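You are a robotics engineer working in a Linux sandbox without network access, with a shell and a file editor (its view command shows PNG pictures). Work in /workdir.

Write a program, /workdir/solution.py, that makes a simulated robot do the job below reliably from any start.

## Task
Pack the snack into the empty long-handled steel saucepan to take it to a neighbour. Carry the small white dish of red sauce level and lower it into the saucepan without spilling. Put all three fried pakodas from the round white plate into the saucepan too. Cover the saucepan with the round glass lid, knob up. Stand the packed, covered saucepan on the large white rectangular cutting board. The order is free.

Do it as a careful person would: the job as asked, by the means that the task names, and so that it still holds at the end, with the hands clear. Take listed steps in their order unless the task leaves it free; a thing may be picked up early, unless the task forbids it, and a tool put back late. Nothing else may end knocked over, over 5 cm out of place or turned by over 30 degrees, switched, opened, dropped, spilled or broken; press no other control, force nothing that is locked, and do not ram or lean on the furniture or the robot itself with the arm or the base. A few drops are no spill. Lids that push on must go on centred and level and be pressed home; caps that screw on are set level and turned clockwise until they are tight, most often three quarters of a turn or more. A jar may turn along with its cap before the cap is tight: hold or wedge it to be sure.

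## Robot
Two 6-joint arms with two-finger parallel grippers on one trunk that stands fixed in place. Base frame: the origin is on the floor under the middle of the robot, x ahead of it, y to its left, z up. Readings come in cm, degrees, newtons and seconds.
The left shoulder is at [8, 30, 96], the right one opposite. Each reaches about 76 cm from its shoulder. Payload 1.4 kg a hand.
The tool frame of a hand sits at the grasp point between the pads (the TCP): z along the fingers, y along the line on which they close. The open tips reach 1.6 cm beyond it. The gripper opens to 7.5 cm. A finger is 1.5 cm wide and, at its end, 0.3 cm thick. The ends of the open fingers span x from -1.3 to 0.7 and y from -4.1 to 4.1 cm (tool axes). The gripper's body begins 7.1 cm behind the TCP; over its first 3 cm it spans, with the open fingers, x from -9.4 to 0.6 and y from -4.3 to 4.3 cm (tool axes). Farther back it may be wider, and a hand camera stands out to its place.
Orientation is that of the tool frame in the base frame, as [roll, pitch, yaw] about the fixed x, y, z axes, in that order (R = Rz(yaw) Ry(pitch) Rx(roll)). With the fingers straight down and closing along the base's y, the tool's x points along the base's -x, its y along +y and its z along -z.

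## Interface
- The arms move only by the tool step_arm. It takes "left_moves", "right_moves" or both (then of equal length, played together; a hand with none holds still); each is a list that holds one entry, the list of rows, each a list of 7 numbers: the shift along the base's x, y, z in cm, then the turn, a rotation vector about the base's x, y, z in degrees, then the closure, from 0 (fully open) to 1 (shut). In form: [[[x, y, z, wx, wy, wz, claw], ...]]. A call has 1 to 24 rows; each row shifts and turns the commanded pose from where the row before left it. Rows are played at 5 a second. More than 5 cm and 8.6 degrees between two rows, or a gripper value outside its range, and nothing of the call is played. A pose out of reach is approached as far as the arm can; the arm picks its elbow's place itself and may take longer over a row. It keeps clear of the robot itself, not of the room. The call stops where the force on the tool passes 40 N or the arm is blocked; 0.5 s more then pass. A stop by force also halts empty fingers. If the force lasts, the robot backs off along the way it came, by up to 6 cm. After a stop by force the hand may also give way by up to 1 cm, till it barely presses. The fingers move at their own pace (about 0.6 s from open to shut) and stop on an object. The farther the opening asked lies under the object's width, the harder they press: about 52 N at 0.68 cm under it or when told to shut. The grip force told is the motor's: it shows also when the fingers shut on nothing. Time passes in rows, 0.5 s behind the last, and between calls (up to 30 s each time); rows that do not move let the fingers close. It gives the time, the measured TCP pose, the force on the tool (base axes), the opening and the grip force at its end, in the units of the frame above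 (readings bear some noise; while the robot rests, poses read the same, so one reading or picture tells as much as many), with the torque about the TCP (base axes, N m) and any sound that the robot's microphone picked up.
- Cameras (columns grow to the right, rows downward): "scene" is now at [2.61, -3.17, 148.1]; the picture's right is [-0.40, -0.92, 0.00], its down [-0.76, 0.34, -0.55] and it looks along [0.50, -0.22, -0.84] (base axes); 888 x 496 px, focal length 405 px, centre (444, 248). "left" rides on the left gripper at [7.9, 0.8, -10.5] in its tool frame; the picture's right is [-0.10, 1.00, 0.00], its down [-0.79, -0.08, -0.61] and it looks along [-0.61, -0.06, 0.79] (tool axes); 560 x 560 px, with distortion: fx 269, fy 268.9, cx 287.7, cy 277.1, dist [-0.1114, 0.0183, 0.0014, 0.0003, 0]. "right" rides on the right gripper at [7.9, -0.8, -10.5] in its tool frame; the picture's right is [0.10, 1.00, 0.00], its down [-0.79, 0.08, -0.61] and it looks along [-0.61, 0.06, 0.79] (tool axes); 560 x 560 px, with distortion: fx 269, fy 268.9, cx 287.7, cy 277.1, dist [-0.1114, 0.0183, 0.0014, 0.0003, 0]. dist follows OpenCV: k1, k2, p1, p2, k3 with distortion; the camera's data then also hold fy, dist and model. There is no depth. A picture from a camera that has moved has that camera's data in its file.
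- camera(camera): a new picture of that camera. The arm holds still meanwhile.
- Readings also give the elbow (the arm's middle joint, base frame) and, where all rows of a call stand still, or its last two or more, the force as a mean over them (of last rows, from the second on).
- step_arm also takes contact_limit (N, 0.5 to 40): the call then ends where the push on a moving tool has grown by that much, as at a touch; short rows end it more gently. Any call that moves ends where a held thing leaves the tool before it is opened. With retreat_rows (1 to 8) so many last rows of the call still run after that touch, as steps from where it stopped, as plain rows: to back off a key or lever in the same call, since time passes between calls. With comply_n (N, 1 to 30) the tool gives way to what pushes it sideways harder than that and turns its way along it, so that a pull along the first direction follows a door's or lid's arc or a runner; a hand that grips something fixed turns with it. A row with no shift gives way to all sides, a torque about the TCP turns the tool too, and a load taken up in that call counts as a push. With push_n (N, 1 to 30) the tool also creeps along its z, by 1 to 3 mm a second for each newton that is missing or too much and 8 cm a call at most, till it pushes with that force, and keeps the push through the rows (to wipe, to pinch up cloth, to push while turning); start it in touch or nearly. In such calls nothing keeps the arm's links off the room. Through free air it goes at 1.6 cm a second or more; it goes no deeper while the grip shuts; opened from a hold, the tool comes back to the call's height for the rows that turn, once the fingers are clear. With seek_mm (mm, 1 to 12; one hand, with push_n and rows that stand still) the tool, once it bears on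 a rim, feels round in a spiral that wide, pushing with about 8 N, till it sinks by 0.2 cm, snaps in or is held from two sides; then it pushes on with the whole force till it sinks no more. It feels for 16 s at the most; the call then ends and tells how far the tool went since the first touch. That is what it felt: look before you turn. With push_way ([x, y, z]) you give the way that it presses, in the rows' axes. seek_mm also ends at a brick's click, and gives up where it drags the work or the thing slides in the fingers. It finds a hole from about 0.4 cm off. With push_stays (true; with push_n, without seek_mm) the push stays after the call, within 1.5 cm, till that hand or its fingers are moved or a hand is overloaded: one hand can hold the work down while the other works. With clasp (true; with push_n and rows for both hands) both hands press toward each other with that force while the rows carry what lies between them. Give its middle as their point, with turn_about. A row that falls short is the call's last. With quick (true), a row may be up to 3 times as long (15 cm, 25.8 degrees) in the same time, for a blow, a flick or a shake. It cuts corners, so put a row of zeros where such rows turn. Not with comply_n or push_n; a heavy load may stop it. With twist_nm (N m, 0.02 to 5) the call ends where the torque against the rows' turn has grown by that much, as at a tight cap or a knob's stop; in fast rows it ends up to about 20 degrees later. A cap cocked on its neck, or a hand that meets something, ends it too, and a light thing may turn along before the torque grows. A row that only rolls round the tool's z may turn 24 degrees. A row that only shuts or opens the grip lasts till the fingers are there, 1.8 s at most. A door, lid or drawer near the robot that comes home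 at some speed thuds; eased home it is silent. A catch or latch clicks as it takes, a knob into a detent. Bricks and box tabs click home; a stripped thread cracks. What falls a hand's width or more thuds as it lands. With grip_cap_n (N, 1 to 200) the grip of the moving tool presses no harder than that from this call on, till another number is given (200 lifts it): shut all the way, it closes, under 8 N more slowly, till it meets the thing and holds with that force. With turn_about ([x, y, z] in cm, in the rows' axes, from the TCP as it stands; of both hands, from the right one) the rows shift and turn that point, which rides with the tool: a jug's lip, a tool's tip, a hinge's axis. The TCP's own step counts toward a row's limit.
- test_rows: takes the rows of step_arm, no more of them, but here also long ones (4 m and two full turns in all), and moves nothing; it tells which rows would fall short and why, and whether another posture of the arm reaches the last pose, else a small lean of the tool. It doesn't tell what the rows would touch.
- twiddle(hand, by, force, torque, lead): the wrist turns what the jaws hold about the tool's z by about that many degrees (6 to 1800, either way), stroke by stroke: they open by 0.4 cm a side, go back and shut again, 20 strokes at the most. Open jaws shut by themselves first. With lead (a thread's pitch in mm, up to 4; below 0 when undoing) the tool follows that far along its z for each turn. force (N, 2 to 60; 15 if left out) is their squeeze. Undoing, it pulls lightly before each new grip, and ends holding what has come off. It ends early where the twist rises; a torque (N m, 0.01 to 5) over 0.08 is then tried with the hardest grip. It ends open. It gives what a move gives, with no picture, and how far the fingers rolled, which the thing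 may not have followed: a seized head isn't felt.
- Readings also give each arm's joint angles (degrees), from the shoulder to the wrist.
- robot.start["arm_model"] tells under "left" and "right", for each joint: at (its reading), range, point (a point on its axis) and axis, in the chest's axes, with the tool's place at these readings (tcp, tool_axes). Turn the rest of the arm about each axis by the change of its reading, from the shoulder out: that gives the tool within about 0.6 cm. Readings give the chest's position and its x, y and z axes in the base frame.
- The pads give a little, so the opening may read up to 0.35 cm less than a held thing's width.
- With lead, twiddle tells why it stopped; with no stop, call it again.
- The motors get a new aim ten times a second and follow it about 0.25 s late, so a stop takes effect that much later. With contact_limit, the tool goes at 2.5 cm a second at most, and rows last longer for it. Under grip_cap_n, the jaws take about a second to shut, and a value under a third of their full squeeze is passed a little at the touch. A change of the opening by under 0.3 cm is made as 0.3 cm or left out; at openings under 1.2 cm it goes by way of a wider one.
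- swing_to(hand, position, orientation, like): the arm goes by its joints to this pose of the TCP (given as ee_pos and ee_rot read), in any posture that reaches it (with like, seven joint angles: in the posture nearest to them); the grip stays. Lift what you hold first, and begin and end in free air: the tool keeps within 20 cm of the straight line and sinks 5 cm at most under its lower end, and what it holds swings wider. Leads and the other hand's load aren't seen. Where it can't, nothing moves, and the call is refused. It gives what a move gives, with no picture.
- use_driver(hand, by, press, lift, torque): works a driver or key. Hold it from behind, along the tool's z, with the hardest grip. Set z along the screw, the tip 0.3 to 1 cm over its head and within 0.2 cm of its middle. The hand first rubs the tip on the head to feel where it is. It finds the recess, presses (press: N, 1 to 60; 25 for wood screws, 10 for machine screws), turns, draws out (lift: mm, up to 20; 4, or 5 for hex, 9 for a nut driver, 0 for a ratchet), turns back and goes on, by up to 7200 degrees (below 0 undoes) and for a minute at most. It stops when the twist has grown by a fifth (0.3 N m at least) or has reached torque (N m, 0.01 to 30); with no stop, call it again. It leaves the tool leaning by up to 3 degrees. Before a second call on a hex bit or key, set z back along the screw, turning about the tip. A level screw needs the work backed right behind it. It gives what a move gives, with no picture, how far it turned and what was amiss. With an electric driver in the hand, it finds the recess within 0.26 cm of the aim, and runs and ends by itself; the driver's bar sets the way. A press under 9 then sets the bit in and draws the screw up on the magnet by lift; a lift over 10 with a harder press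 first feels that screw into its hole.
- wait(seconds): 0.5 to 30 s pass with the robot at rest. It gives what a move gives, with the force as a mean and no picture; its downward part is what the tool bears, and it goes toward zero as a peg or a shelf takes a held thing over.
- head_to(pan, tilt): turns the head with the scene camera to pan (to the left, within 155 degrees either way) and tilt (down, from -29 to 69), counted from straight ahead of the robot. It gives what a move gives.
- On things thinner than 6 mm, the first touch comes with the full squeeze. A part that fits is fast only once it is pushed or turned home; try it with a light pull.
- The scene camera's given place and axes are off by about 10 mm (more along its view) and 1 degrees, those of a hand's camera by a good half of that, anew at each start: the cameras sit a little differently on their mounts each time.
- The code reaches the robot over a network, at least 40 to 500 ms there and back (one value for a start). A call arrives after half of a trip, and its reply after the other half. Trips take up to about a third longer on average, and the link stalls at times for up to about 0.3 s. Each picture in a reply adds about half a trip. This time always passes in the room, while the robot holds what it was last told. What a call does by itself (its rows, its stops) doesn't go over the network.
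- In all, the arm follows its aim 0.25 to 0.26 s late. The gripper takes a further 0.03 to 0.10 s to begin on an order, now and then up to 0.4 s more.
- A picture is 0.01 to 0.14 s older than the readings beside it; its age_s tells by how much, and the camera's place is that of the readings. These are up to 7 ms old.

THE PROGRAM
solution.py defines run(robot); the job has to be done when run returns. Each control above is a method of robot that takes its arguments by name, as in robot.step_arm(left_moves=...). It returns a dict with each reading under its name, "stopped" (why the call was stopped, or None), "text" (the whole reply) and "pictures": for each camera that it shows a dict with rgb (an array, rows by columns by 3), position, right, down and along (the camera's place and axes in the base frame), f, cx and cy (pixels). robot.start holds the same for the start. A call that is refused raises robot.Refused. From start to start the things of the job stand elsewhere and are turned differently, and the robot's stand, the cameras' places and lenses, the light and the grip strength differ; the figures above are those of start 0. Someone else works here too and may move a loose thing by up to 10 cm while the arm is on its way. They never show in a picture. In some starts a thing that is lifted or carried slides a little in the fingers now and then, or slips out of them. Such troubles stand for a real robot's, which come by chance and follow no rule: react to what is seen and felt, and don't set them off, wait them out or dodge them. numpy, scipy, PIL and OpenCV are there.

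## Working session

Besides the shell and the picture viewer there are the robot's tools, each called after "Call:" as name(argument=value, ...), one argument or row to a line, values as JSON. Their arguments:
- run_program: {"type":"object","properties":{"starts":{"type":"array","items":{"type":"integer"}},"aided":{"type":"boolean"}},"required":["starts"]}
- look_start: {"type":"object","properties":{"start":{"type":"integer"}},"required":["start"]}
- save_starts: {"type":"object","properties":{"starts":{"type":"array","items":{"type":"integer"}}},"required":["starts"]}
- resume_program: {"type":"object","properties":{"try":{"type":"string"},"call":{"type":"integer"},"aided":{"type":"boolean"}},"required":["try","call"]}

Start 0 reads:
time_s: 0.0
left_ee_pos: [30.71, 29.74, 88.58]
left_ee_rot: [-179.6, 0.4, 179.5]
left_contact_force: [-0.5, 0.0, 0.0]
left_moment: [0.01, -0.04, 0.01]
left_finger_gap: 7.49
left_grasp_force: 0.1
left_joint angles: [0.3, 7.7, 0.0, 118.2, 53.7, 89.6, -0.2]
left_elbow: [11.59, 30.0, 122.2]
right_ee_pos: [30.65, -30.03, 88.46]
right_ee_rot: [179.7, 0.3, 179.9]
right_contact_force: [0.2, -0.6, 0.5]
right_moment: [0.0, -0.02, 0.04]
right_finger_gap: 7.49
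right_grasp_force: 0.0
right_joint angles: [-0.3, 7.9, 0.0, 118.3, 53.5, 89.7, -0.2]
right_elbow: [11.58, -30.0, 122.1]
chest position: [0.03, 0.02, 96.0]
chest axes: [[1.0, 0.0, 0.0], [0.0, 1.0, 0.0], [0.0, 0.0, 1.0]]
head pan, tilt: [-23.8, 56.6]
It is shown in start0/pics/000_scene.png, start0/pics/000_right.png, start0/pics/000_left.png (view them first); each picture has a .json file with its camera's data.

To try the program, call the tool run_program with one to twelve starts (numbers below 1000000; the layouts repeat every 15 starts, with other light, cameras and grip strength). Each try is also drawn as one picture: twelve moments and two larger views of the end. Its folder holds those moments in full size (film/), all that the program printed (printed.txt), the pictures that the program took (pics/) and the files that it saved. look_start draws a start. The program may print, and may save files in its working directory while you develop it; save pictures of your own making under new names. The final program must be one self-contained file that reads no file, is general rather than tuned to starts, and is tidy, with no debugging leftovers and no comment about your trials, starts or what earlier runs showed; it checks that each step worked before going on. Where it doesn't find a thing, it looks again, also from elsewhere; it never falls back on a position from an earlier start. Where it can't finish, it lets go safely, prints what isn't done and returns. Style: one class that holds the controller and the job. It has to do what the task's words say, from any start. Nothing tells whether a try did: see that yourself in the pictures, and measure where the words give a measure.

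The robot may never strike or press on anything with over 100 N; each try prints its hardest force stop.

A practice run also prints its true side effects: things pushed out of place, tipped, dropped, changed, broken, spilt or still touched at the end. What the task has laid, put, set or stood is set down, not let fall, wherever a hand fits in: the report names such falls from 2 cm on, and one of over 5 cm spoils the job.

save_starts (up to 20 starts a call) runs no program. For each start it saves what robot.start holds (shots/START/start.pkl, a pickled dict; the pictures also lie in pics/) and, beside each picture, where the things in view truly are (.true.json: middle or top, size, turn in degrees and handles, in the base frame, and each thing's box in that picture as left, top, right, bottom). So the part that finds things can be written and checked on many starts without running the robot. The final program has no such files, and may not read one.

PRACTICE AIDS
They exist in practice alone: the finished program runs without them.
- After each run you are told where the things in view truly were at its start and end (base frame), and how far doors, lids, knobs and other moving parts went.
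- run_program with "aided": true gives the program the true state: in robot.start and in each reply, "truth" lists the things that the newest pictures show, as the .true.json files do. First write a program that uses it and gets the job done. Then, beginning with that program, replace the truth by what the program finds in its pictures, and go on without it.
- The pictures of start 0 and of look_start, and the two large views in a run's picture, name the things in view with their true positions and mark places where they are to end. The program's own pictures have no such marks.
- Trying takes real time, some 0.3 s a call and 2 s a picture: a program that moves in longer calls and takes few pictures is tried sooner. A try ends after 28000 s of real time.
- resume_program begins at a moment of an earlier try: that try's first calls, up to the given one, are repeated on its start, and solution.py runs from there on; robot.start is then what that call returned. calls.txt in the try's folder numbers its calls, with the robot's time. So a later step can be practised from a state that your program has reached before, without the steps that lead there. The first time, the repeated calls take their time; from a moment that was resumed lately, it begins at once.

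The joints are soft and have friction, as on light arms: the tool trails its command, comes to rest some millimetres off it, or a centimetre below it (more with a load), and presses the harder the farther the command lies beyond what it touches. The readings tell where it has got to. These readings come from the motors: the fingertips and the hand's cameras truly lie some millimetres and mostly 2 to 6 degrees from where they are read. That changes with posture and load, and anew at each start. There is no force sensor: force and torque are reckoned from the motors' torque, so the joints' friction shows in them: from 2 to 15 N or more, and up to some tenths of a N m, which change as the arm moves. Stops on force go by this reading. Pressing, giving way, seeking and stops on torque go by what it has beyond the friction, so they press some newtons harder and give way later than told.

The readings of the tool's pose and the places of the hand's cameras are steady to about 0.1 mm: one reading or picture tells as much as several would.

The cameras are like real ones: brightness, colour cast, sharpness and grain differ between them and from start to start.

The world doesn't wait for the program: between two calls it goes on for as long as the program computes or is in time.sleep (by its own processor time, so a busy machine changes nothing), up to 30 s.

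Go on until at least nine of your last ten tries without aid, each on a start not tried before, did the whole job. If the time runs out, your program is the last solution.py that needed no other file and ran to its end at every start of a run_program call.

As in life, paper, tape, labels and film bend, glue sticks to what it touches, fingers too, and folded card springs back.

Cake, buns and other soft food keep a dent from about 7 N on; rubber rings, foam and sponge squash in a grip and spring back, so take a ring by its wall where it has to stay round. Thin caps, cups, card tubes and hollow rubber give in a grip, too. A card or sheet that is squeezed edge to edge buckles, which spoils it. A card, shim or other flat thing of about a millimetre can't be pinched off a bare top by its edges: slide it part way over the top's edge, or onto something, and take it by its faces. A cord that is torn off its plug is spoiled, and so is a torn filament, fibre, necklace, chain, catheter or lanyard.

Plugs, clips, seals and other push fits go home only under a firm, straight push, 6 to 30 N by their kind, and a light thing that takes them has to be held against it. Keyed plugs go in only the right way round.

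```bash
cd /workdir; ls -laR . | head -50; cat start0/pics/*.json; nproc; free -g; python3 -c "import cv2, scipy, numpy; print(cv2.__version__, scipy.__version__, numpy.__version__)"; pip list 2>/dev/null
```

```text
.:
total 16
drwxr-xr-x  4 agent agent 4096 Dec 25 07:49 .
drwxr-xr-x 22 root  root  4096 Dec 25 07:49 ..
drwxr-xr-x  2 agent agent 4096 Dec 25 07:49 pics
drwxr-xr-x  3 agent agent 4096 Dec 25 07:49 start0

./pics:
total 8
drwxr-xr-x 2 agent agent 4096 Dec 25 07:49 .
drwxr-xr-x 4 agent agent 4096 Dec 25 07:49 ..

./start0:
total 12
drwxr-xr-x 3 agent agent 4096 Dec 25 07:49 .
drwxr-xr-x 4 agent agent 4096 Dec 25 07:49 ..
drwxr-xr-x 2 agent agent 4096 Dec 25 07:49 pics

./start0/pics:
total 1536
drwxr-xr-x 2 agent agent   4096 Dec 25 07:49 .
drwxr-xr-x 3 agent agent   4096 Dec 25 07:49 ..
-rw-r--r-- 1 agent agent    274 Jan  1  1970 000_left.json
-rw-r--r-- 1 agent agent 477574 Jan  1  1970 000_left.png
-rw-r--r-- 1 agent agent    274 Jan  1  1970 000_right.json
-rw-r--r-- 1 agent agent 436503 Jan  1  1970 000_right.png
-rw-r--r-- 1 agent agent    193 Jan  1  1970 000_scene.json
-rw-r--r-- 1 agent agent 631557 Jan  1  1970 000_scene.png
{"position": [22.71, 30.7, 98.97], "right": [0.1074, 0.9942, -0.0061], "down": [0.7816, -0.0806, 0.6186], "along": [0.6145, -0.0712, -0.7857], "f": 269.0, "cx": 287.7, "cy": 277.1, "fy": 268.9, "dist": [-0.1114, 0.0183, 0.0014, 0.0003, 0], "model": "radial", "age_s": 0.032}{"position": [22.75, -30.94, 98.89], "right": [-0.0959, 0.9954, 0.0062], "down": [0.7843, 0.0717, 0.6163], "along": [0.6129, 0.0639, -0.7875], "f": 269.0, "cx": 287.7, "cy": 277.1, "fy": 268.9, "dist": [-0.1114, 0.0183, 0.0014, 0.0003, 0], "model": "radial", "age_s": 0.028}{"position": [2.61, -3.17, 148.1], "right": [-0.4028, -0.9153, 0.0], "down": [-0.7644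, 0.3364, -0.55], "along": [0.5034, -0.2215, -0.8352], "f": 405.2, "cx": 444.0, "cy": 248.0, "age_s": 0.034}2
               total        used        free      shared  buff/cache   available
Mem:               3           0           3           0           0           3
Swap:              0           0           0
4.12.0 1.16.1 2.3.5
```

View /workdir/start0/pics/000_scene.png

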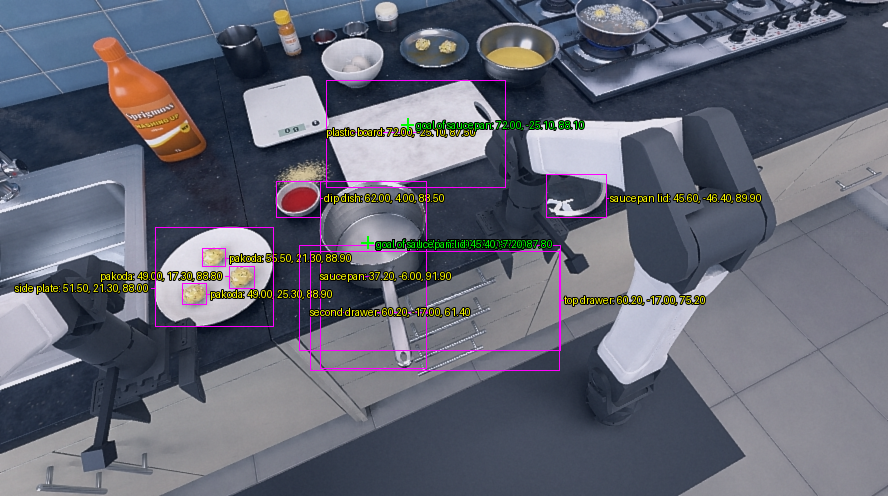

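View /workdir/start0/pics/000_right.png

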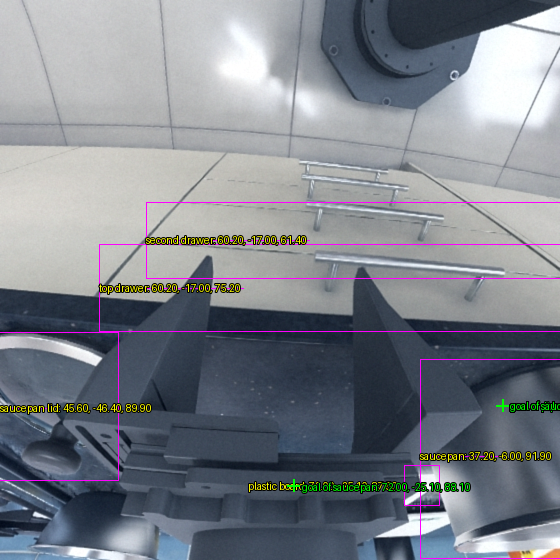

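View /workdir/start0/pics/000_left.png

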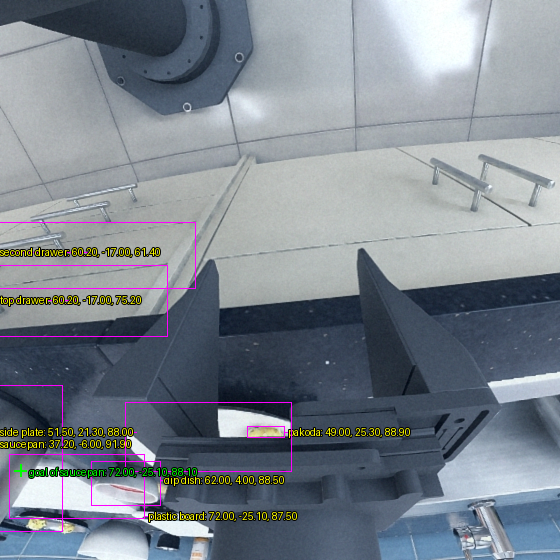

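Call:
save_starts(
  starts=[0,1,2,3,4,5,6,7,8,9,10,11,12,13,14],
)

```text
shots/0: start.pkl, pics/000_scene.true.json, pics/000_right.true.json, pics/000_left.true.json
shots/1: start.pkl, pics/000_scene.true.json, pics/000_right.true.json, pics/000_left.true.json
shots/2: start.pkl, pics/000_scene.true.json, pics/000_right.true.json, pics/000_left.true.json
shots/3: start.pkl, pics/000_scene.true.json, pics/000_right.true.json, pics/000_left.true.json
shots/4: start.pkl, pics/000_scene.true.json, pics/000_right.true.json, pics/000_left.true.json
shots/5: start.pkl, pics/000_scene.true.json, pics/000_right.true.json, pics/000_left.true.json
shots/6: start.pkl, pics/000_scene.true.json, pics/000_right.true.json, pics/000_left.true.json
shots/7: start.pkl, pics/000_scene.true.json, pics/000_right.true.json, pics/000_left.true.json
shots/8: start.pkl, pics/000_scene.true.json, pics/000_right.true.json, pics/000_left.true.json
shots/9: start.pkl, pics/000_scene.true.json, pics/000_right.true.json, pics/000_left.true.json
shots/10: start.pkl, pics/000_scene.true.json, pics/000_right.true.json, pics/000_left.true.json
shots/11: start.pkl, pics/000_scene.true.json, pics/000_right.true.json, pics/000_left.true.json
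shots/12: start.pkl, pics/000_scene.true.json, pics/000_right.true.json, pics/000_left.true.json
shots/13: start.pkl, pics/000_scene.true.json, pics/000_right.true.json, pics/000_left.true.json
shots/14: start.pkl, pics/000_scene.true.json, pics/000_right.true.json, pics/000_left.true.json
```

```bash
cd /workdir; ls -R shots/0; cat shots/0/pics/000_scene.true.json; echo; python3 -c "
import pickle
s=pickle.load(open('shots/0/start.pkl','rb'))
for k,v in s.items():
    if k=='pictures':
        for c,p in v.items():
            print(c,{a:(b.shape if a=='rgb' else b) for a,b in p.items()})
    else: print(k,repr(v))
"
```

```text
shots/0:
pics
start.pkl

shots/0/pics:
000_left.json
000_left.png
000_left.true.json
000_right.json
000_right.png
000_right.true.json
000_scene.json
000_scene.png
000_scene.true.json
{"time_s": 0.0, "things": [{"name": "dip dish", "centre": [62.0, 4.0, 88.5], "size": [8.5, 8.3, 3.0], "yaw": -90.0, "tilt": 0, "foot_top_z": [87.0, 90.0], "box": [276, 181, 320, 217]}, {"name": "saucepan", "centre": [37.2, -6.0, 91.9], "size": [34.4, 17.8, 9.7], "yaw": 172.0, "tilt": 0, "foot_top_z": [87.0, 96.7], "handles": [[26.3, -4.5, 95.5]], "box": [320, 181, 426, 368]}, {"name": "pakoda", "centre": [49.0, 25.3, 88.9], "size": [3.7, 3.2, 2.5], "yaw": -90.0, "tilt": 0, "foot_top_z": [87.6, 90.1], "box": [182, 283, 206, 304]}, {"name": "pakoda", "centre": [49.0, 17.3, 88.8], "size": [3.8, 3.3, 2.3], "yaw": -90.0, "tilt": 0, "foot_top_z": [87.6, 90.0], "box": [229, 266, 254, 288]}, {"name": "pakoda", "centre": [55.5, 21.3, 88.9], "size": [3.6, 3.1, 2.5], "yaw": -90.0, "tilt": 0, "foot_top_z": [87.6, 90.1], "box": [202, 248, 225, 266]}, {"name": "saucepan lid", "centre": [45.6, -46.4, 89.9], "size": [18.0, 18.0, 5.8], "yaw": -20.0, "tilt": 0, "foot_top_z": [87.0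, 92.8], "handles": [[45.6, -46.4, 92.2]], "box": [546, 174, 606, 217]}, {"name": "board", "top": [72.0, -25.1, 88.1], "size": [35.0, 23.4], "yaw": -90.0}, {"name": "side plate", "centre": [51.5, 21.3, 88.0], "size": [20.0, 19.7, 2.0], "yaw": -90.0, "tilt": 0, "foot_top_z": [87.0, 89.0], "box": [155, 227, 273, 326]}, {"name": "top drawer", "centre": [60.2, -17.0, 75.2], "handles": [[35.7, -17.0, 76.9]], "moves": "slides", "axis": [-1.0, 0.0, 0.0], "now": 0.0, "shut_open": [0.0, 47.5], "box": [299, 245, 560, 350]}, {"name": "plastic board", "centre": [72.0, -25.1, 87.5], "size": [38.0, 26.0, 1.1], "yaw": -90.0, "tilt": 0, "foot_top_z": [87.0, 88.1], "box": [326, 80, 505, 187]}, {"name": "second drawer", "centre": [60.2, -17.0, 61.4], "handles": [[35.7, -17.0, 63.1]], "moves": "slides", "axis": [-1.0, 0.0, 0.0], "now": 0.0, "shut_open": [0.0, 47.5], "box": [310, 251, 559, 370]}]}
stopped None
text 'time_s: 0.0\nleft_ee_pos: [30.71, 29.74, 88.58]\nleft_ee_rot: [-179.6, 0.4, 179.5]\nleft_contact_force: [-0.5, 0.0, 0.0]\nleft_moment: [0.01, -0.04, 0.01]\nleft_finger_gap: 7.49\nleft_grasp_force: 0.1\nleft_joint angles: [0.3, 7.7, 0.0, 118.2, 53.7, 89.6, -0.2]\nleft_elbow: [11.59, 30.0, 122.2]\nright_ee_pos: [30.65, -30.03, 88.46]\nright_ee_rot: [179.7, 0.3, 179.9]\nright_contact_force: [0.2, -0.6, 0.5]\nright_moment: [0.0, -0.02, 0.04]\nright_finger_gap: 7.49\nright_grasp_force: 0.0\nright_joint angles: [-0.3, 7.9, 0.0, 118.3, 53.5, 89.7, -0.2]\nright_elbow: [11.58, -30.0, 122.1]\nchest position: [0.03, 0.02, 96.0]\nchest axes: [[1.0, 0.0, 0.0], [0.0, 1.0, 0.0], [0.0, 0.0, 1.0]]\nhead pan, tilt: [-23.8, 56.6]'
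time_s 0.0
left_ee_pos [30.71, 29.74, 88.58]
left_ee_rot [-179.6, 0.4, 179.5]
left_contact_force [-0.5, 0.0, 0.0]
left_moment [0.01, -0.04, 0.01]
left_finger_gap 7.49
left_grasp_force 0.1
left_joint angles [0.3, 7.7, 0.0, 118.2, 53.7, 89.6, -0.2]
left_elbow [11.59, 30.0, 122.2]
right_ee_pos [30.65, -30.03, 88.46]
right_ee_rot [179.7, 0.3, 179.9]
right_contact_force [0.2, -0.6, 0.5]
right_moment [0.0, -0.02, 0.04]
right_finger_gap 7.49
right_grasp_force 0.0
right_joint angles [-0.3, 7.9, 0.0, 118.3, 53.5, 89.7, -0.2]
right_elbow [11.58, -30.0, 122.1]
chest position [0.03, 0.02, 96.0]
chest axes [[1.0, 0.0, 0.0], [0.0, 1.0, 0.0], [0.0, 0.0, 1.0]]
head pan, tilt [-23.8, 56.6]
scene {'position': array([  2.61,  -3.17, 148.1 ]), 'right': array([-0.4028, -0.9153,  0.    ]), 'down': array([-0.7644,  0.3364, -0.55  ]), 'along': array([ 0.5034, -0.2215, -0.8352]), 'f': 405.2, 'cx': 444.0, 'cy': 248.0, 'age_s': 0.034, 'rgb': (496, 888, 3)}
right {'position': array([ 22.75, -30.94,  98.89]), 'right': array([-0.0959,  0.9954,  0.0062]), 'down': array([0.7843, 0.0717, 0.6163]), 'along': array([ 0.6129,  0.0639, -0.7875]), 'f': 269.0, 'cx': 287.7, 'cy': 277.1, 'fy': 268.9, 'dist': array([-0.1114,  0.0183,  0.0014,  0.0003,  0.    ]), 'model': 'radial', 'age_s': 0.028, 'rgb': (560, 560, 3)}
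left {'position': array([22.71, 30.7 , 98.97]), 'right': array([ 0.1074,  0.9942, -0.0061]), 'down': array([ 0.7816, -0.0806,  0.6186]), 'along': array([ 0.6145, -0.0712, -0.7857]), 'f': 269.0, 'cx': 287.7, 'cy': 277.1, 'fy': 268.9, 'dist': array([-0.1114,  0.0183,  0.0014,  0.0003,  0.    ]), 'model': 'radial', 'age_s': 0.032, 'rgb': (560, 560, 3)}
arm_model {'left': {'at': [0.34, 7.74, 0.0, 118.16, 53.65, 89.56, -0.2], 'range': [[-148.0, 173.0], [-88.0, 118.0], [0.0, 0.0], [2.0, 175.0], [-88.0, 88.0], [2.0, 178.0], [-118.0, 118.0]], 'point': [[6.0, 30.0, -4.09], [8.0, 29.99, 0.0], [8.0, 29.99, 0.0], [11.56, 29.96, 26.16], [34.92, 29.82, 16.65], [38.93, 29.8, 9.28], [35.0, 29.8, 5.72]], 'axis': [[0.0, 0.0, -1.0], [0.006, 1.0, 0.0], [0.0, 0.0, 0.0], [0.006, 1.0, 0.0], [0.006, 1.0, 0.0], [1.0, -0.006, 0.0078], [-0.0078, 0.0077, 0.9999]], 'slides': [False, False, False, False, False, False, False], 'tcp': [30.71, 29.74, -7.41], 'tool_axes': [[-0.9999, 0.0095, -0.0078], [0.0095, 0.9999, -0.0076], [0.0078, -0.0077, -0.9999]]}, 'right': {'at': [-0.27, 7.9, 0.0, 118.33, 53.49, 89.66, -0.19], 'range': [[-148.0, 173.0], [-88.0, 118.0], [0.0, 0.0], [2.0, 175.0], [-88.0, 88.0], [2.0, 178.0], [-118.0, 118.0]], 'point': [[6.0, -30.0, -4.09], [8.0, -30.01, 0.0], [8.0, -30.01, 0.0], [11.63, -30.02, 26.15], [34.94, -30.13, 16.51], [38.92, -30.15, 9.13], [34.99, -30.11, 5.58]], 'axis': [[0.0, 0.0, 1.0], [0.0047, 1.0, 0.0], [0.0, 0.0, 0.0], [0.0047, 1.0, 0.0], [0.0047, 1.0, 0.0], [-1.0, 0.0047, -0.0048], [0.0049, 0.0059, -1.0]], 'slides': [False, False, False, False, False, False, False], 'tcp': [30.65, -30.03, -7.54], 'tool_axes': [[-1.0, 0.0014, -0.0049], [0.0013, 1.0, 0.0059], [0.0049, 0.0059, -1.0]]}}
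```

```bash
cd /workdir; python3 -c "
import json,pickle
for i in range(15):
    s=pickle.load(open(f'shots/{i}/start.pkl','rb'))
    p=s['pictures']['scene']
    print('==',i,p['position'],s['head pan, tilt'],p['f'],p['rgb'].shape,s['left_ee_pos'],s['right_ee_pos'],s['chest position'], s['pictures']['left']['f'],s['pictures']['right']['f'])
    seen=set()
    for c in ['scene','left','right']:
      for t in json.load(open(f'shots/{i}/pics/000_{c}.true.json'))['things']:
        k=(t['name'],tuple(t.get('centre',t.get('top'))))
        if k in seen or 'drawer' in t['name']: continue
        seen.add(k)
        print('  ',c[0],t['name'],t.get('centre',t.get('top')),t.get('size'),t.get('yaw'),t.get('foot_top_z'),t.get('handles',''))
"
python3 -c "
from PIL import Image
for g in range(4):
    W=Image.new('RGB',(888*2,496*2))
    for k in range(4):
        i=g*4+k
        if i>14: break
        import pickle
        s=pickle.load(open(f'/workdir/shots/{i}/start.pkl','rb'))
        W.paste(Image.fromarray(s['pictures']['scene']['rgb']),((k%2)*888,(k//2)*496))
    W.save(f'/workdir/pics/m{g}.png')
"
```

```text
== 0 [  2.61  -3.17 148.1 ] [-23.8, 56.6] 405.2 (496, 888, 3) [30.71, 29.74, 88.58] [30.65, -30.03, 88.46] [0.03, 0.02, 96.0] 269.0 269.0
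   s dip dish [62.0, 4.0, 88.5] [8.5, 8.3, 3.0] -90.0 [87.0, 90.0] 
   s saucepan [37.2, -6.0, 91.9] [34.4, 17.8, 9.7] 172.0 [87.0, 96.7] [[26.3, -4.5, 95.5]]
   s pakoda [49.0, 25.3, 88.9] [3.7, 3.2, 2.5] -90.0 [87.6, 90.1] 
   s pakoda [49.0, 17.3, 88.8] [3.8, 3.3, 2.3] -90.0 [87.6, 90.0] 
   s pakoda [55.5, 21.3, 88.9] [3.6, 3.1, 2.5] -90.0 [87.6, 90.1] 
   s saucepan lid [45.6, -46.4, 89.9] [18.0, 18.0, 5.8] -20.0 [87.0, 92.8] [[45.6, -46.4, 92.2]]
   s board [72.0, -25.1, 88.1] [35.0, 23.4] -90.0 None 
   s side plate [51.5, 21.3, 88.0] [20.0, 19.7, 2.0] -90.0 [87.0, 89.0] 
   s plastic board [72.0, -25.1, 87.5] [38.0, 26.0, 1.1] -90.0 [87.0, 88.1] 
== 1 [  2.88  -3.51 148.53] [-25.1, 53.5] 341.2 (496, 888, 3) [39.4, 30.09, 88.94] [30.52, -30.03, 88.43] [0.02, -0.0, 96.02] 269.0 269.0
   s dip dish [62.0, -1.0, 88.5] [8.5, 8.3, 3.0] -90.0 [87.0, 90.0] 
   s saucepan [37.7, -16.5, 91.9] [34.4, 17.8, 9.7] -175.0 [87.0, 96.7] [[26.8, -17.5, 95.5]]
   s pakoda [49.0, 20.3, 88.9] [3.7, 3.2, 2.5] -90.0 [87.6, 90.1] 
   s pakoda [49.0, 12.3, 88.8] [3.8, 3.3, 2.3] -90.0 [87.6, 90.0] 
   s pakoda [55.5, 16.3, 88.9] [3.6, 3.1, 2.5] -90.0 [87.6, 90.1] 
   s saucepan lid [44.5, -49.5, 89.9] [18.0, 18.0, 5.8] 65.0 [87.0, 92.8] [[44.5, -49.5, 92.2]]
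   s board [72.0, -30.1, 88.1] [35.0, 23.4] -90.0 None 
   s side plate [51.5, 16.3, 88.0] [20.0, 19.7, 2.0] -90.0 [87.0, 89.0] 
   s plastic board [72.0, -30.1, 87.5] [38.0, 26.0, 1.1] -90.0 [87.0, 88.1] 
== 2 [  3.91  -0.43 148.86] [-2.8, 51.3] 409.2 (496, 888, 3) [39.68, 30.04, 88.72] [39.86, -30.27, 88.57] [0.0, -0.02, 95.99] 269.0 269.0
   s dip dish [67.0, 9.0, 88.5] [8.5, 8.3, 3.0] -90.0 [87.0, 90.0] 
   s saucepan [48.5, -5.3, 91.9] [34.4, 17.8, 9.7] -101.0 [87.0, 96.7] [[46.5, -16.0, 95.5]]
   s pakoda [54.0, 30.3, 88.9] [3.7, 3.2, 2.5] -90.0 [87.6, 90.1] 
   s pakoda [54.0, 22.3, 88.8] [3.8, 3.3, 2.3] -90.0 [87.6, 90.0] 
   s pakoda [60.5, 26.3, 88.9] [3.6, 3.1, 2.5] -90.0 [87.6, 90.1] 
   s saucepan lid [51.0, -45.1, 89.9] [18.0, 18.0, 5.8] -86.0 [87.0, 92.8] [[51.0, -45.1, 92.2]]
   s board [77.0, -20.1, 88.1] [35.0, 23.4] -90.0 None 
   s side plate [56.5, 26.3, 88.0] [20.0, 19.7, 2.0] -90.0 [87.0, 89.0] 
   s plastic board [77.0, -20.1, 87.5] [38.0, 26.0, 1.1] -90.0 [87.0, 88.1] 
== 3 [  3.25  -2.64 148.55] [-18.6, 53.4] 331.1 (496, 888, 3) [30.52, 30.19, 88.49] [30.73, -29.99, 88.44] [-0.0, 0.01, 96.0] 269.0 269.0
   s dip dish [62.0, 4.0, 88.5] [8.5, 8.3, 3.0] -90.0 [87.0, 90.0] 
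   s saucepan [36.6, -9.9, 91.9] [34.4, 17.8, 9.7] -163.0 [87.0, 96.7] [[26.2, -13.1, 95.5]]
   s pakoda [49.0, 25.3, 88.9] [3.7, 3.2, 2.5] -90.0 [87.6, 90.1] 
   s pakoda [49.0, 17.3, 88.8] [3.8, 3.3, 2.3] -90.0 [87.6, 90.0] 
   s pakoda [55.5, 21.3, 88.9] [3.6, 3.1, 2.5] -90.0 [87.6, 90.1] 
   s saucepan lid [44.2, -48.5, 89.9] [18.0, 18.0, 5.8] 84.0 [87.0, 92.8] [[44.2, -48.5, 92.2]]
   s board [72.0, -25.1, 88.1] [35.0, 23.4] -90.0 None 
   s side plate [51.5, 21.3, 88.0] [20.0, 19.7, 2.0] -90.0 [87.0, 89.0] 
   s plastic board [72.0, -25.1, 87.5] [38.0, 26.0, 1.1] -90.0 [87.0, 88.1] 
== 4 [  2.66  -3.68 148.4 ] [-26.9, 54.5] 380.7 (496, 888, 3) [30.55, 30.03, 103.32] [23.69, -46.28, 103.44] [-0.02, 0.0, 96.0] 269.0 269.0
   s dip dish [57.0, -1.0, 88.5] [8.5, 8.3, 3.0] -90.0 [87.0, 90.0] 
   s saucepan [50.3, -10.0, 91.9] [34.4, 17.8, 9.7] 0.0 [87.0, 96.7] [[61.3, -10.0, 95.5]]
   s pakoda [44.0, 20.3, 88.9] [3.7, 3.2, 2.5] -90.0 [87.6, 90.1] 
   s pakoda [44.0, 12.3, 88.8] [3.8, 3.3, 2.3] -90.0 [87.6, 90.0] 
   s pakoda [50.5, 16.3, 88.9] [3.6, 3.1, 2.5] -90.0 [87.6, 90.1] 
   s saucepan lid [39.6, -44.8, 89.9] [18.0, 18.0, 5.8] 26.0 [87.0, 92.8] [[39.6, -44.8, 92.2]]
   s board [67.0, -30.1, 88.1] [35.0, 23.4] -90.0 None 
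   s side plate [46.5, 16.3, 88.0] [20.0, 19.7, 2.0] -90.0 [87.0, 89.0] 
== 5 [  3.33  -1.23 148.26] [-8.8, 55.4] 369.0 (496, 888, 3) [30.42, 29.87, 88.75] [30.63, -30.24, 88.43] [-0.01, -0.01, 96.02] 269.0 269.0
   s dip dish [62.0, 4.0, 88.5] [8.5, 8.3, 3.0] -90.0 [87.0, 90.0] 
   s saucepan [55.3, -5.0, 91.9] [34.4, 17.8, 9.7] 0.0 [87.0, 96.7] [[66.3, -5.0, 95.5]]
   s pakoda [49.0, 25.3, 88.9] [3.7, 3.2, 2.5] -90.0 [87.6, 90.1] 
   s pakoda [49.0, 17.3, 88.8] [3.8, 3.3, 2.3] -90.0 [87.6, 90.0] 
   s pakoda [55.5, 21.3, 88.9] [3.6, 3.1, 2.5] -90.0 [87.6, 90.1] 
   s saucepan lid [43.8, -36.3, 89.9] [18.0, 18.0, 5.8] -167.0 [87.0, 92.8] [[43.8, -36.3, 92.2]]
   s board [72.0, -25.1, 88.1] [35.0, 23.4] -90.0 None 
   s side plate [51.5, 21.3, 88.0] [20.0, 19.7, 2.0] -90.0 [87.0, 89.0] 
   s plastic board [72.0, -25.1, 87.5] [38.0, 26.0, 1.1] -90.0 [87.0, 88.1] 
== 6 [  4.18  -1.18 149.31] [-7.7, 48.3] 331.9 (496, 888, 3) [29.19, 37.79, 88.43] [29.29, -37.58, 88.42] [-0.0, 0.01, 95.99] 269.0 269.0
   s dip dish [57.0, -1.0, 88.5] [8.5, 8.3, 3.0] -90.0 [87.0, 90.0] 
   s saucepan [50.3, -10.0, 91.9] [34.4, 17.8, 9.7] 0.0 [87.0, 96.7] [[61.3, -10.0, 95.5]]
   s pakoda [44.0, 20.3, 88.9] [3.7, 3.2, 2.5] -90.0 [87.6, 90.1] 
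   s pakoda [44.0, 12.3, 88.8] [3.8, 3.3, 2.3] -90.0 [87.6, 90.0] 
   s pakoda [50.5, 16.3, 88.9] [3.6, 3.1, 2.5] -90.0 [87.6, 90.1] 
   s saucepan lid [41.7, -55.3, 89.9] [18.0, 18.0, 5.8] 13.0 [87.0, 92.8] [[41.7, -55.3, 92.2]]
   s board [67.0, -30.1, 88.1] [35.0, 23.4] -90.0 None 
   s side plate [46.5, 16.3, 88.0] [20.0, 19.7, 2.0] -90.0 [87.0, 89.0] 
   s plastic board [67.0, -30.1, 87.5] [38.0, 26.0, 1.1] -90.0 [87.0, 88.1] 
== 7 [  3.08  -2.34 148.28] [-17.0, 55.4] 348.4 (496, 888, 3) [30.67, 29.78, 88.53] [30.66, -30.02, 88.46] [0.01, 0.02, 96.01] 269.0 269.0
   s dip dish [62.0, -1.0, 88.5] [8.5, 8.3, 3.0] -90.0 [87.0, 90.0] 
   s saucepan [55.3, -10.0, 91.9] [34.4, 17.8, 9.7] 0.0 [87.0, 96.7] [[66.3, -10.0, 95.5]]
   s pakoda [49.0, 20.3, 88.9] [3.7, 3.2, 2.5] -90.0 [87.6, 90.1] 
   s pakoda [49.0, 12.3, 88.8] [3.8, 3.3, 2.3] -90.0 [87.6, 90.0] 
   s pakoda [55.5, 16.3, 88.9] [3.6, 3.1, 2.5] -90.0 [87.6, 90.1] 
   s saucepan lid [45.0, -50.6, 89.9] [18.0, 18.0, 5.8] -109.0 [87.0, 92.8] [[45.0, -50.6, 92.2]]
   s board [72.0, -30.1, 88.1] [35.0, 23.4] -90.0 None 
   s side plate [51.5, 16.3, 88.0] [20.0, 19.7, 2.0] -90.0 [87.0, 89.0] 
   s plastic board [72.0, -30.1, 87.5] [38.0, 26.0, 1.1] -90.0 [87.0, 88.1] 
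== 8 [  4.55  -2.38 150.28] [-14.6, 42.3] 301.1 (496, 888, 3) [30.68, 30.03, 88.51] [30.65, -30.05, 88.46] [0.01, -0.0, 95.99] 269.0 269.0
   s dip dish [68.4, 10.1, 88.5] [8.5, 8.3, 3.0] -82.0 [87.0, 90.0] 
   s saucepan [55.3, -5.0, 91.9] [34.4, 17.8, 9.7] 0.0 [87.0, 96.7] [[66.3, -5.0, 95.5]]
   s pakoda [49.0, 25.3, 88.9] [3.7, 3.2, 2.5] -90.0 [87.6, 90.1] 
   s pakoda [49.0, 17.3, 88.8] [3.8, 3.3, 2.3] -90.0 [87.6, 90.0] 
   s pakoda [55.5, 21.3, 88.9] [3.6, 3.1, 2.5] -90.0 [87.6, 90.1] 
   s saucepan lid [45.7, -47.8, 89.9] [18.0, 18.0, 5.8] 4.0 [87.0, 92.8] [[45.7, -47.8, 92.2]]
   s board [72.0, -25.1, 88.1] [35.0, 23.4] -90.0 None 
   s side plate [51.5, 21.3, 88.0] [20.0, 19.7, 2.0] -90.0 [87.0, 89.0] 
   s plastic board [72.0, -25.1, 87.5] [38.0, 26.0, 1.1] -90.0 [87.0, 88.1] 
== 9 [  3.7   -1.71 148.81] [-11.6, 51.7] 384.3 (496, 888, 3) [30.5, 29.99, 88.51] [30.74, -30.01, 88.45] [0.0, -0.01, 96.0] 269.0 269.0
   s dip dish [62.0, 4.0, 88.5] [8.5, 8.3, 3.0] -90.0 [87.0, 90.0] 
   s saucepan [38.2, -8.6, 91.9] [34.4, 17.8, 9.7] 178.0 [87.0, 96.7] [[27.3, -8.2, 95.5]]
   s pakoda [49.0, 25.3, 88.9] [3.7, 3.2, 2.5] -90.0 [87.6, 90.1] 
   s pakoda [49.0, 17.3, 88.8] [3.8, 3.3, 2.3] -90.0 [87.6, 90.0] 
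   s pakoda [55.5, 21.3, 88.9] [3.6, 3.1, 2.5] -90.0 [87.6, 90.1] 
   s saucepan lid [45.6, -34.1, 89.9] [18.0, 18.0, 5.8] -104.0 [87.0, 92.8] [[45.6, -34.1, 92.2]]
   s board [72.0, -25.1, 88.1] [35.0, 23.4] -90.0 None 
   s side plate [51.5, 21.3, 88.0] [20.0, 19.7, 2.0] -90.0 [87.0, 89.0] 
   s plastic board [72.0, -25.1, 87.5] [38.0, 26.0, 1.1] -90.0 [87.0, 88.1] 
== 10 [  3.78  -1.44 148.84] [-9.8, 51.4] 326.2 (496, 888, 3) [30.26, 29.75, 89.03] [30.32, -29.8, 88.49] [-0.0, -0.0, 95.99] 269.0 269.0
   s dip dish [62.0, 9.0, 88.5] [8.5, 8.3, 3.0] -90.0 [87.0, 90.0] 
   s saucepan [55.3, 0.0, 91.9] [34.4, 17.8, 9.7] 0.0 [87.0, 96.7] [[66.3, 0.0, 95.5]]
   s pakoda [49.0, 30.3, 88.9] [3.7, 3.2, 2.5] -90.0 [87.6, 90.1] 
   s pakoda [49.0, 22.3, 88.8] [3.8, 3.3, 2.3] -90.0 [87.6, 90.0] 
   s pakoda [55.5, 26.3, 88.9] [3.6, 3.1, 2.5] -90.0 [87.6, 90.1] 
   s saucepan lid [49.6, -51.8, 89.9] [18.0, 18.0, 5.8] 106.0 [87.0, 92.8] [[49.6, -51.8, 92.2]]
   s board [72.0, -20.1, 88.1] [35.0, 23.4] -90.0 None 
   s side plate [51.5, 26.3, 88.0] [20.0, 19.7, 2.0] -90.0 [87.0, 89.0] 
   s plastic board [72.0, -20.1, 87.5] [38.0, 26.0, 1.1] -90.0 [87.0, 88.1] 
== 11 [  4.61  -2.33 150.37] [-14.1, 41.7] 324.7 (496, 888, 3) [30.56, 30.22, 88.5] [30.89, -30.28, 88.54] [-0.0, -0.01, 96.01] 269.0 269.0
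   s dip dish [62.0, 14.0, 88.5] [8.5, 8.3, 3.0] -90.0 [87.0, 90.0] 
   s saucepan [55.3, 5.0, 91.9] [34.4, 17.8, 9.7] 0.0 [87.0, 96.7] [[66.3, 5.0, 95.5]]
   s pakoda [49.0, 35.3, 88.9] [3.7, 3.2, 2.5] -90.0 [87.6, 90.1] 
   s pakoda [49.0, 27.3, 88.8] [3.8, 3.3, 2.3] -90.0 [87.6, 90.0] 
   s pakoda [55.5, 31.3, 88.9] [3.6, 3.1, 2.5] -90.0 [87.6, 90.1] 
   s saucepan lid [48.5, -41.4, 89.9] [18.0, 18.0, 5.8] 2.0 [87.0, 92.8] [[48.5, -41.4, 92.2]]
   s board [72.0, -15.1, 88.1] [35.0, 23.4] -90.0 None 
   s side plate [51.5, 31.3, 88.0] [20.0, 19.7, 2.0] -90.0 [87.0, 89.0] 
   s plastic board [72.0, -15.1, 87.5] [38.0, 26.0, 1.1] -90.0 [87.0, 88.1] 
== 12 [  3.2   -2.46 148.45] [-17.5, 54.1] 360.3 (496, 888, 3) [30.55, 29.8, 88.52] [30.67, -29.99, 88.45] [0.01, -0.01, 96.0] 269.0 269.0
   s dip dish [62.0, -1.0, 88.5] [8.5, 8.3, 3.0] -90.0 [87.0, 90.0] 
   s saucepan [36.6, -10.0, 91.9] [34.4, 17.8, 9.7] -168.0 [87.0, 96.7] [[25.9, -12.1, 95.5]]
   s pakoda [49.0, 20.3, 88.9] [3.7, 3.2, 2.5] -90.0 [87.6, 90.1] 
   s pakoda [49.0, 12.3, 88.8] [3.8, 3.3, 2.3] -90.0 [87.6, 90.0] 
   s pakoda [55.5, 16.3, 88.9] [3.6, 3.1, 2.5] -90.0 [87.6, 90.1] 
   s saucepan lid [48.1, -43.3, 89.9] [18.0, 18.0, 5.8] 175.0 [87.0, 92.8] [[48.1, -43.3, 92.2]]
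   s board [72.0, -30.1, 88.1] [35.0, 23.4] -90.0 None 
   s side plate [51.5, 16.3, 88.0] [20.0, 19.7, 2.0] -90.0 [87.0, 89.0] 
   s plastic board [72.0, -30.1, 87.5] [38.0, 26.0, 1.1] -90.0 [87.0, 88.1] 
== 13 [  2.55  -2.83 147.9 ] [-21.6, 58.0] 340.8 (496, 888, 3) [30.66, 30.0, 88.48] [30.6, -30.21, 88.42] [0.01, -0.0, 96.0] 269.0 269.0
   s dip dish [68.6, 12.2, 88.5] [8.5, 8.3, 3.0] -48.0 [87.0, 90.0] 
   s saucepan [38.4, -2.9, 91.9] [34.4, 17.8, 9.7] 176.0 [87.0, 96.7] [[27.5, -2.1, 95.5]]
   s pakoda [49.0, 30.3, 88.9] [3.7, 3.2, 2.5] -90.0 [87.6, 90.1] 
   s pakoda [49.0, 22.3, 88.8] [3.8, 3.3, 2.3] -90.0 [87.6, 90.0] 
   s pakoda [55.5, 26.3, 88.9] [3.6, 3.1, 2.5] -90.0 [87.6, 90.1] 
   s saucepan lid [45.6, -38.3, 89.9] [18.0, 18.0, 5.8] 161.0 [87.0, 92.8] [[45.6, -38.3, 92.2]]
   s board [72.0, -20.1, 88.1] [35.0, 23.4] -90.0 None 
   s side plate [51.5, 26.3, 88.0] [20.0, 19.7, 2.0] -90.0 [87.0, 89.0] 
   s plastic board [72.0, -20.1, 87.5] [38.0, 26.0, 1.1] -90.0 [87.0, 88.1] 
== 14 [  3.56  -1.71 148.64] [-11.9, 52.8] 324.5 (496, 888, 3) [30.7, 29.99, 88.42] [30.6, -29.87, 88.39] [0.0, -0.01, 96.0] 269.0 269.0
   s dip dish [70.8, 15.4, 88.5] [8.5, 8.3, 3.0] 86.0 [87.0, 90.0] 
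   s saucepan [37.5, -2.9, 91.9] [34.4, 17.8, 9.7] 150.0 [87.0, 96.7] [[28.0, 2.6, 95.5]]
   s pakoda [49.0, 30.3, 88.9] [3.7, 3.2, 2.5] -90.0 [87.6, 90.1] 
   s pakoda [49.0, 22.3, 88.8] [3.8, 3.3, 2.3] -90.0 [87.6, 90.0] 
   s pakoda [55.5, 26.3, 88.9] [3.6, 3.1, 2.5] -90.0 [87.6, 90.1] 
   s saucepan lid [44.7, -33.7, 89.9] [18.0, 18.0, 5.8] 84.0 [87.0, 92.8] [[44.7, -33.7, 92.2]]
   s board [72.0, -20.1, 88.1] [35.0, 23.4] -90.0 None 
   s side plate [51.5, 26.3, 88.0] [20.0, 19.7, 2.0] -90.0 [87.0, 89.0] 
   s plastic board [72.0, -20.1, 87.5] [38.0, 26.0, 1.1] -90.0 [87.0, 88.1] 
```

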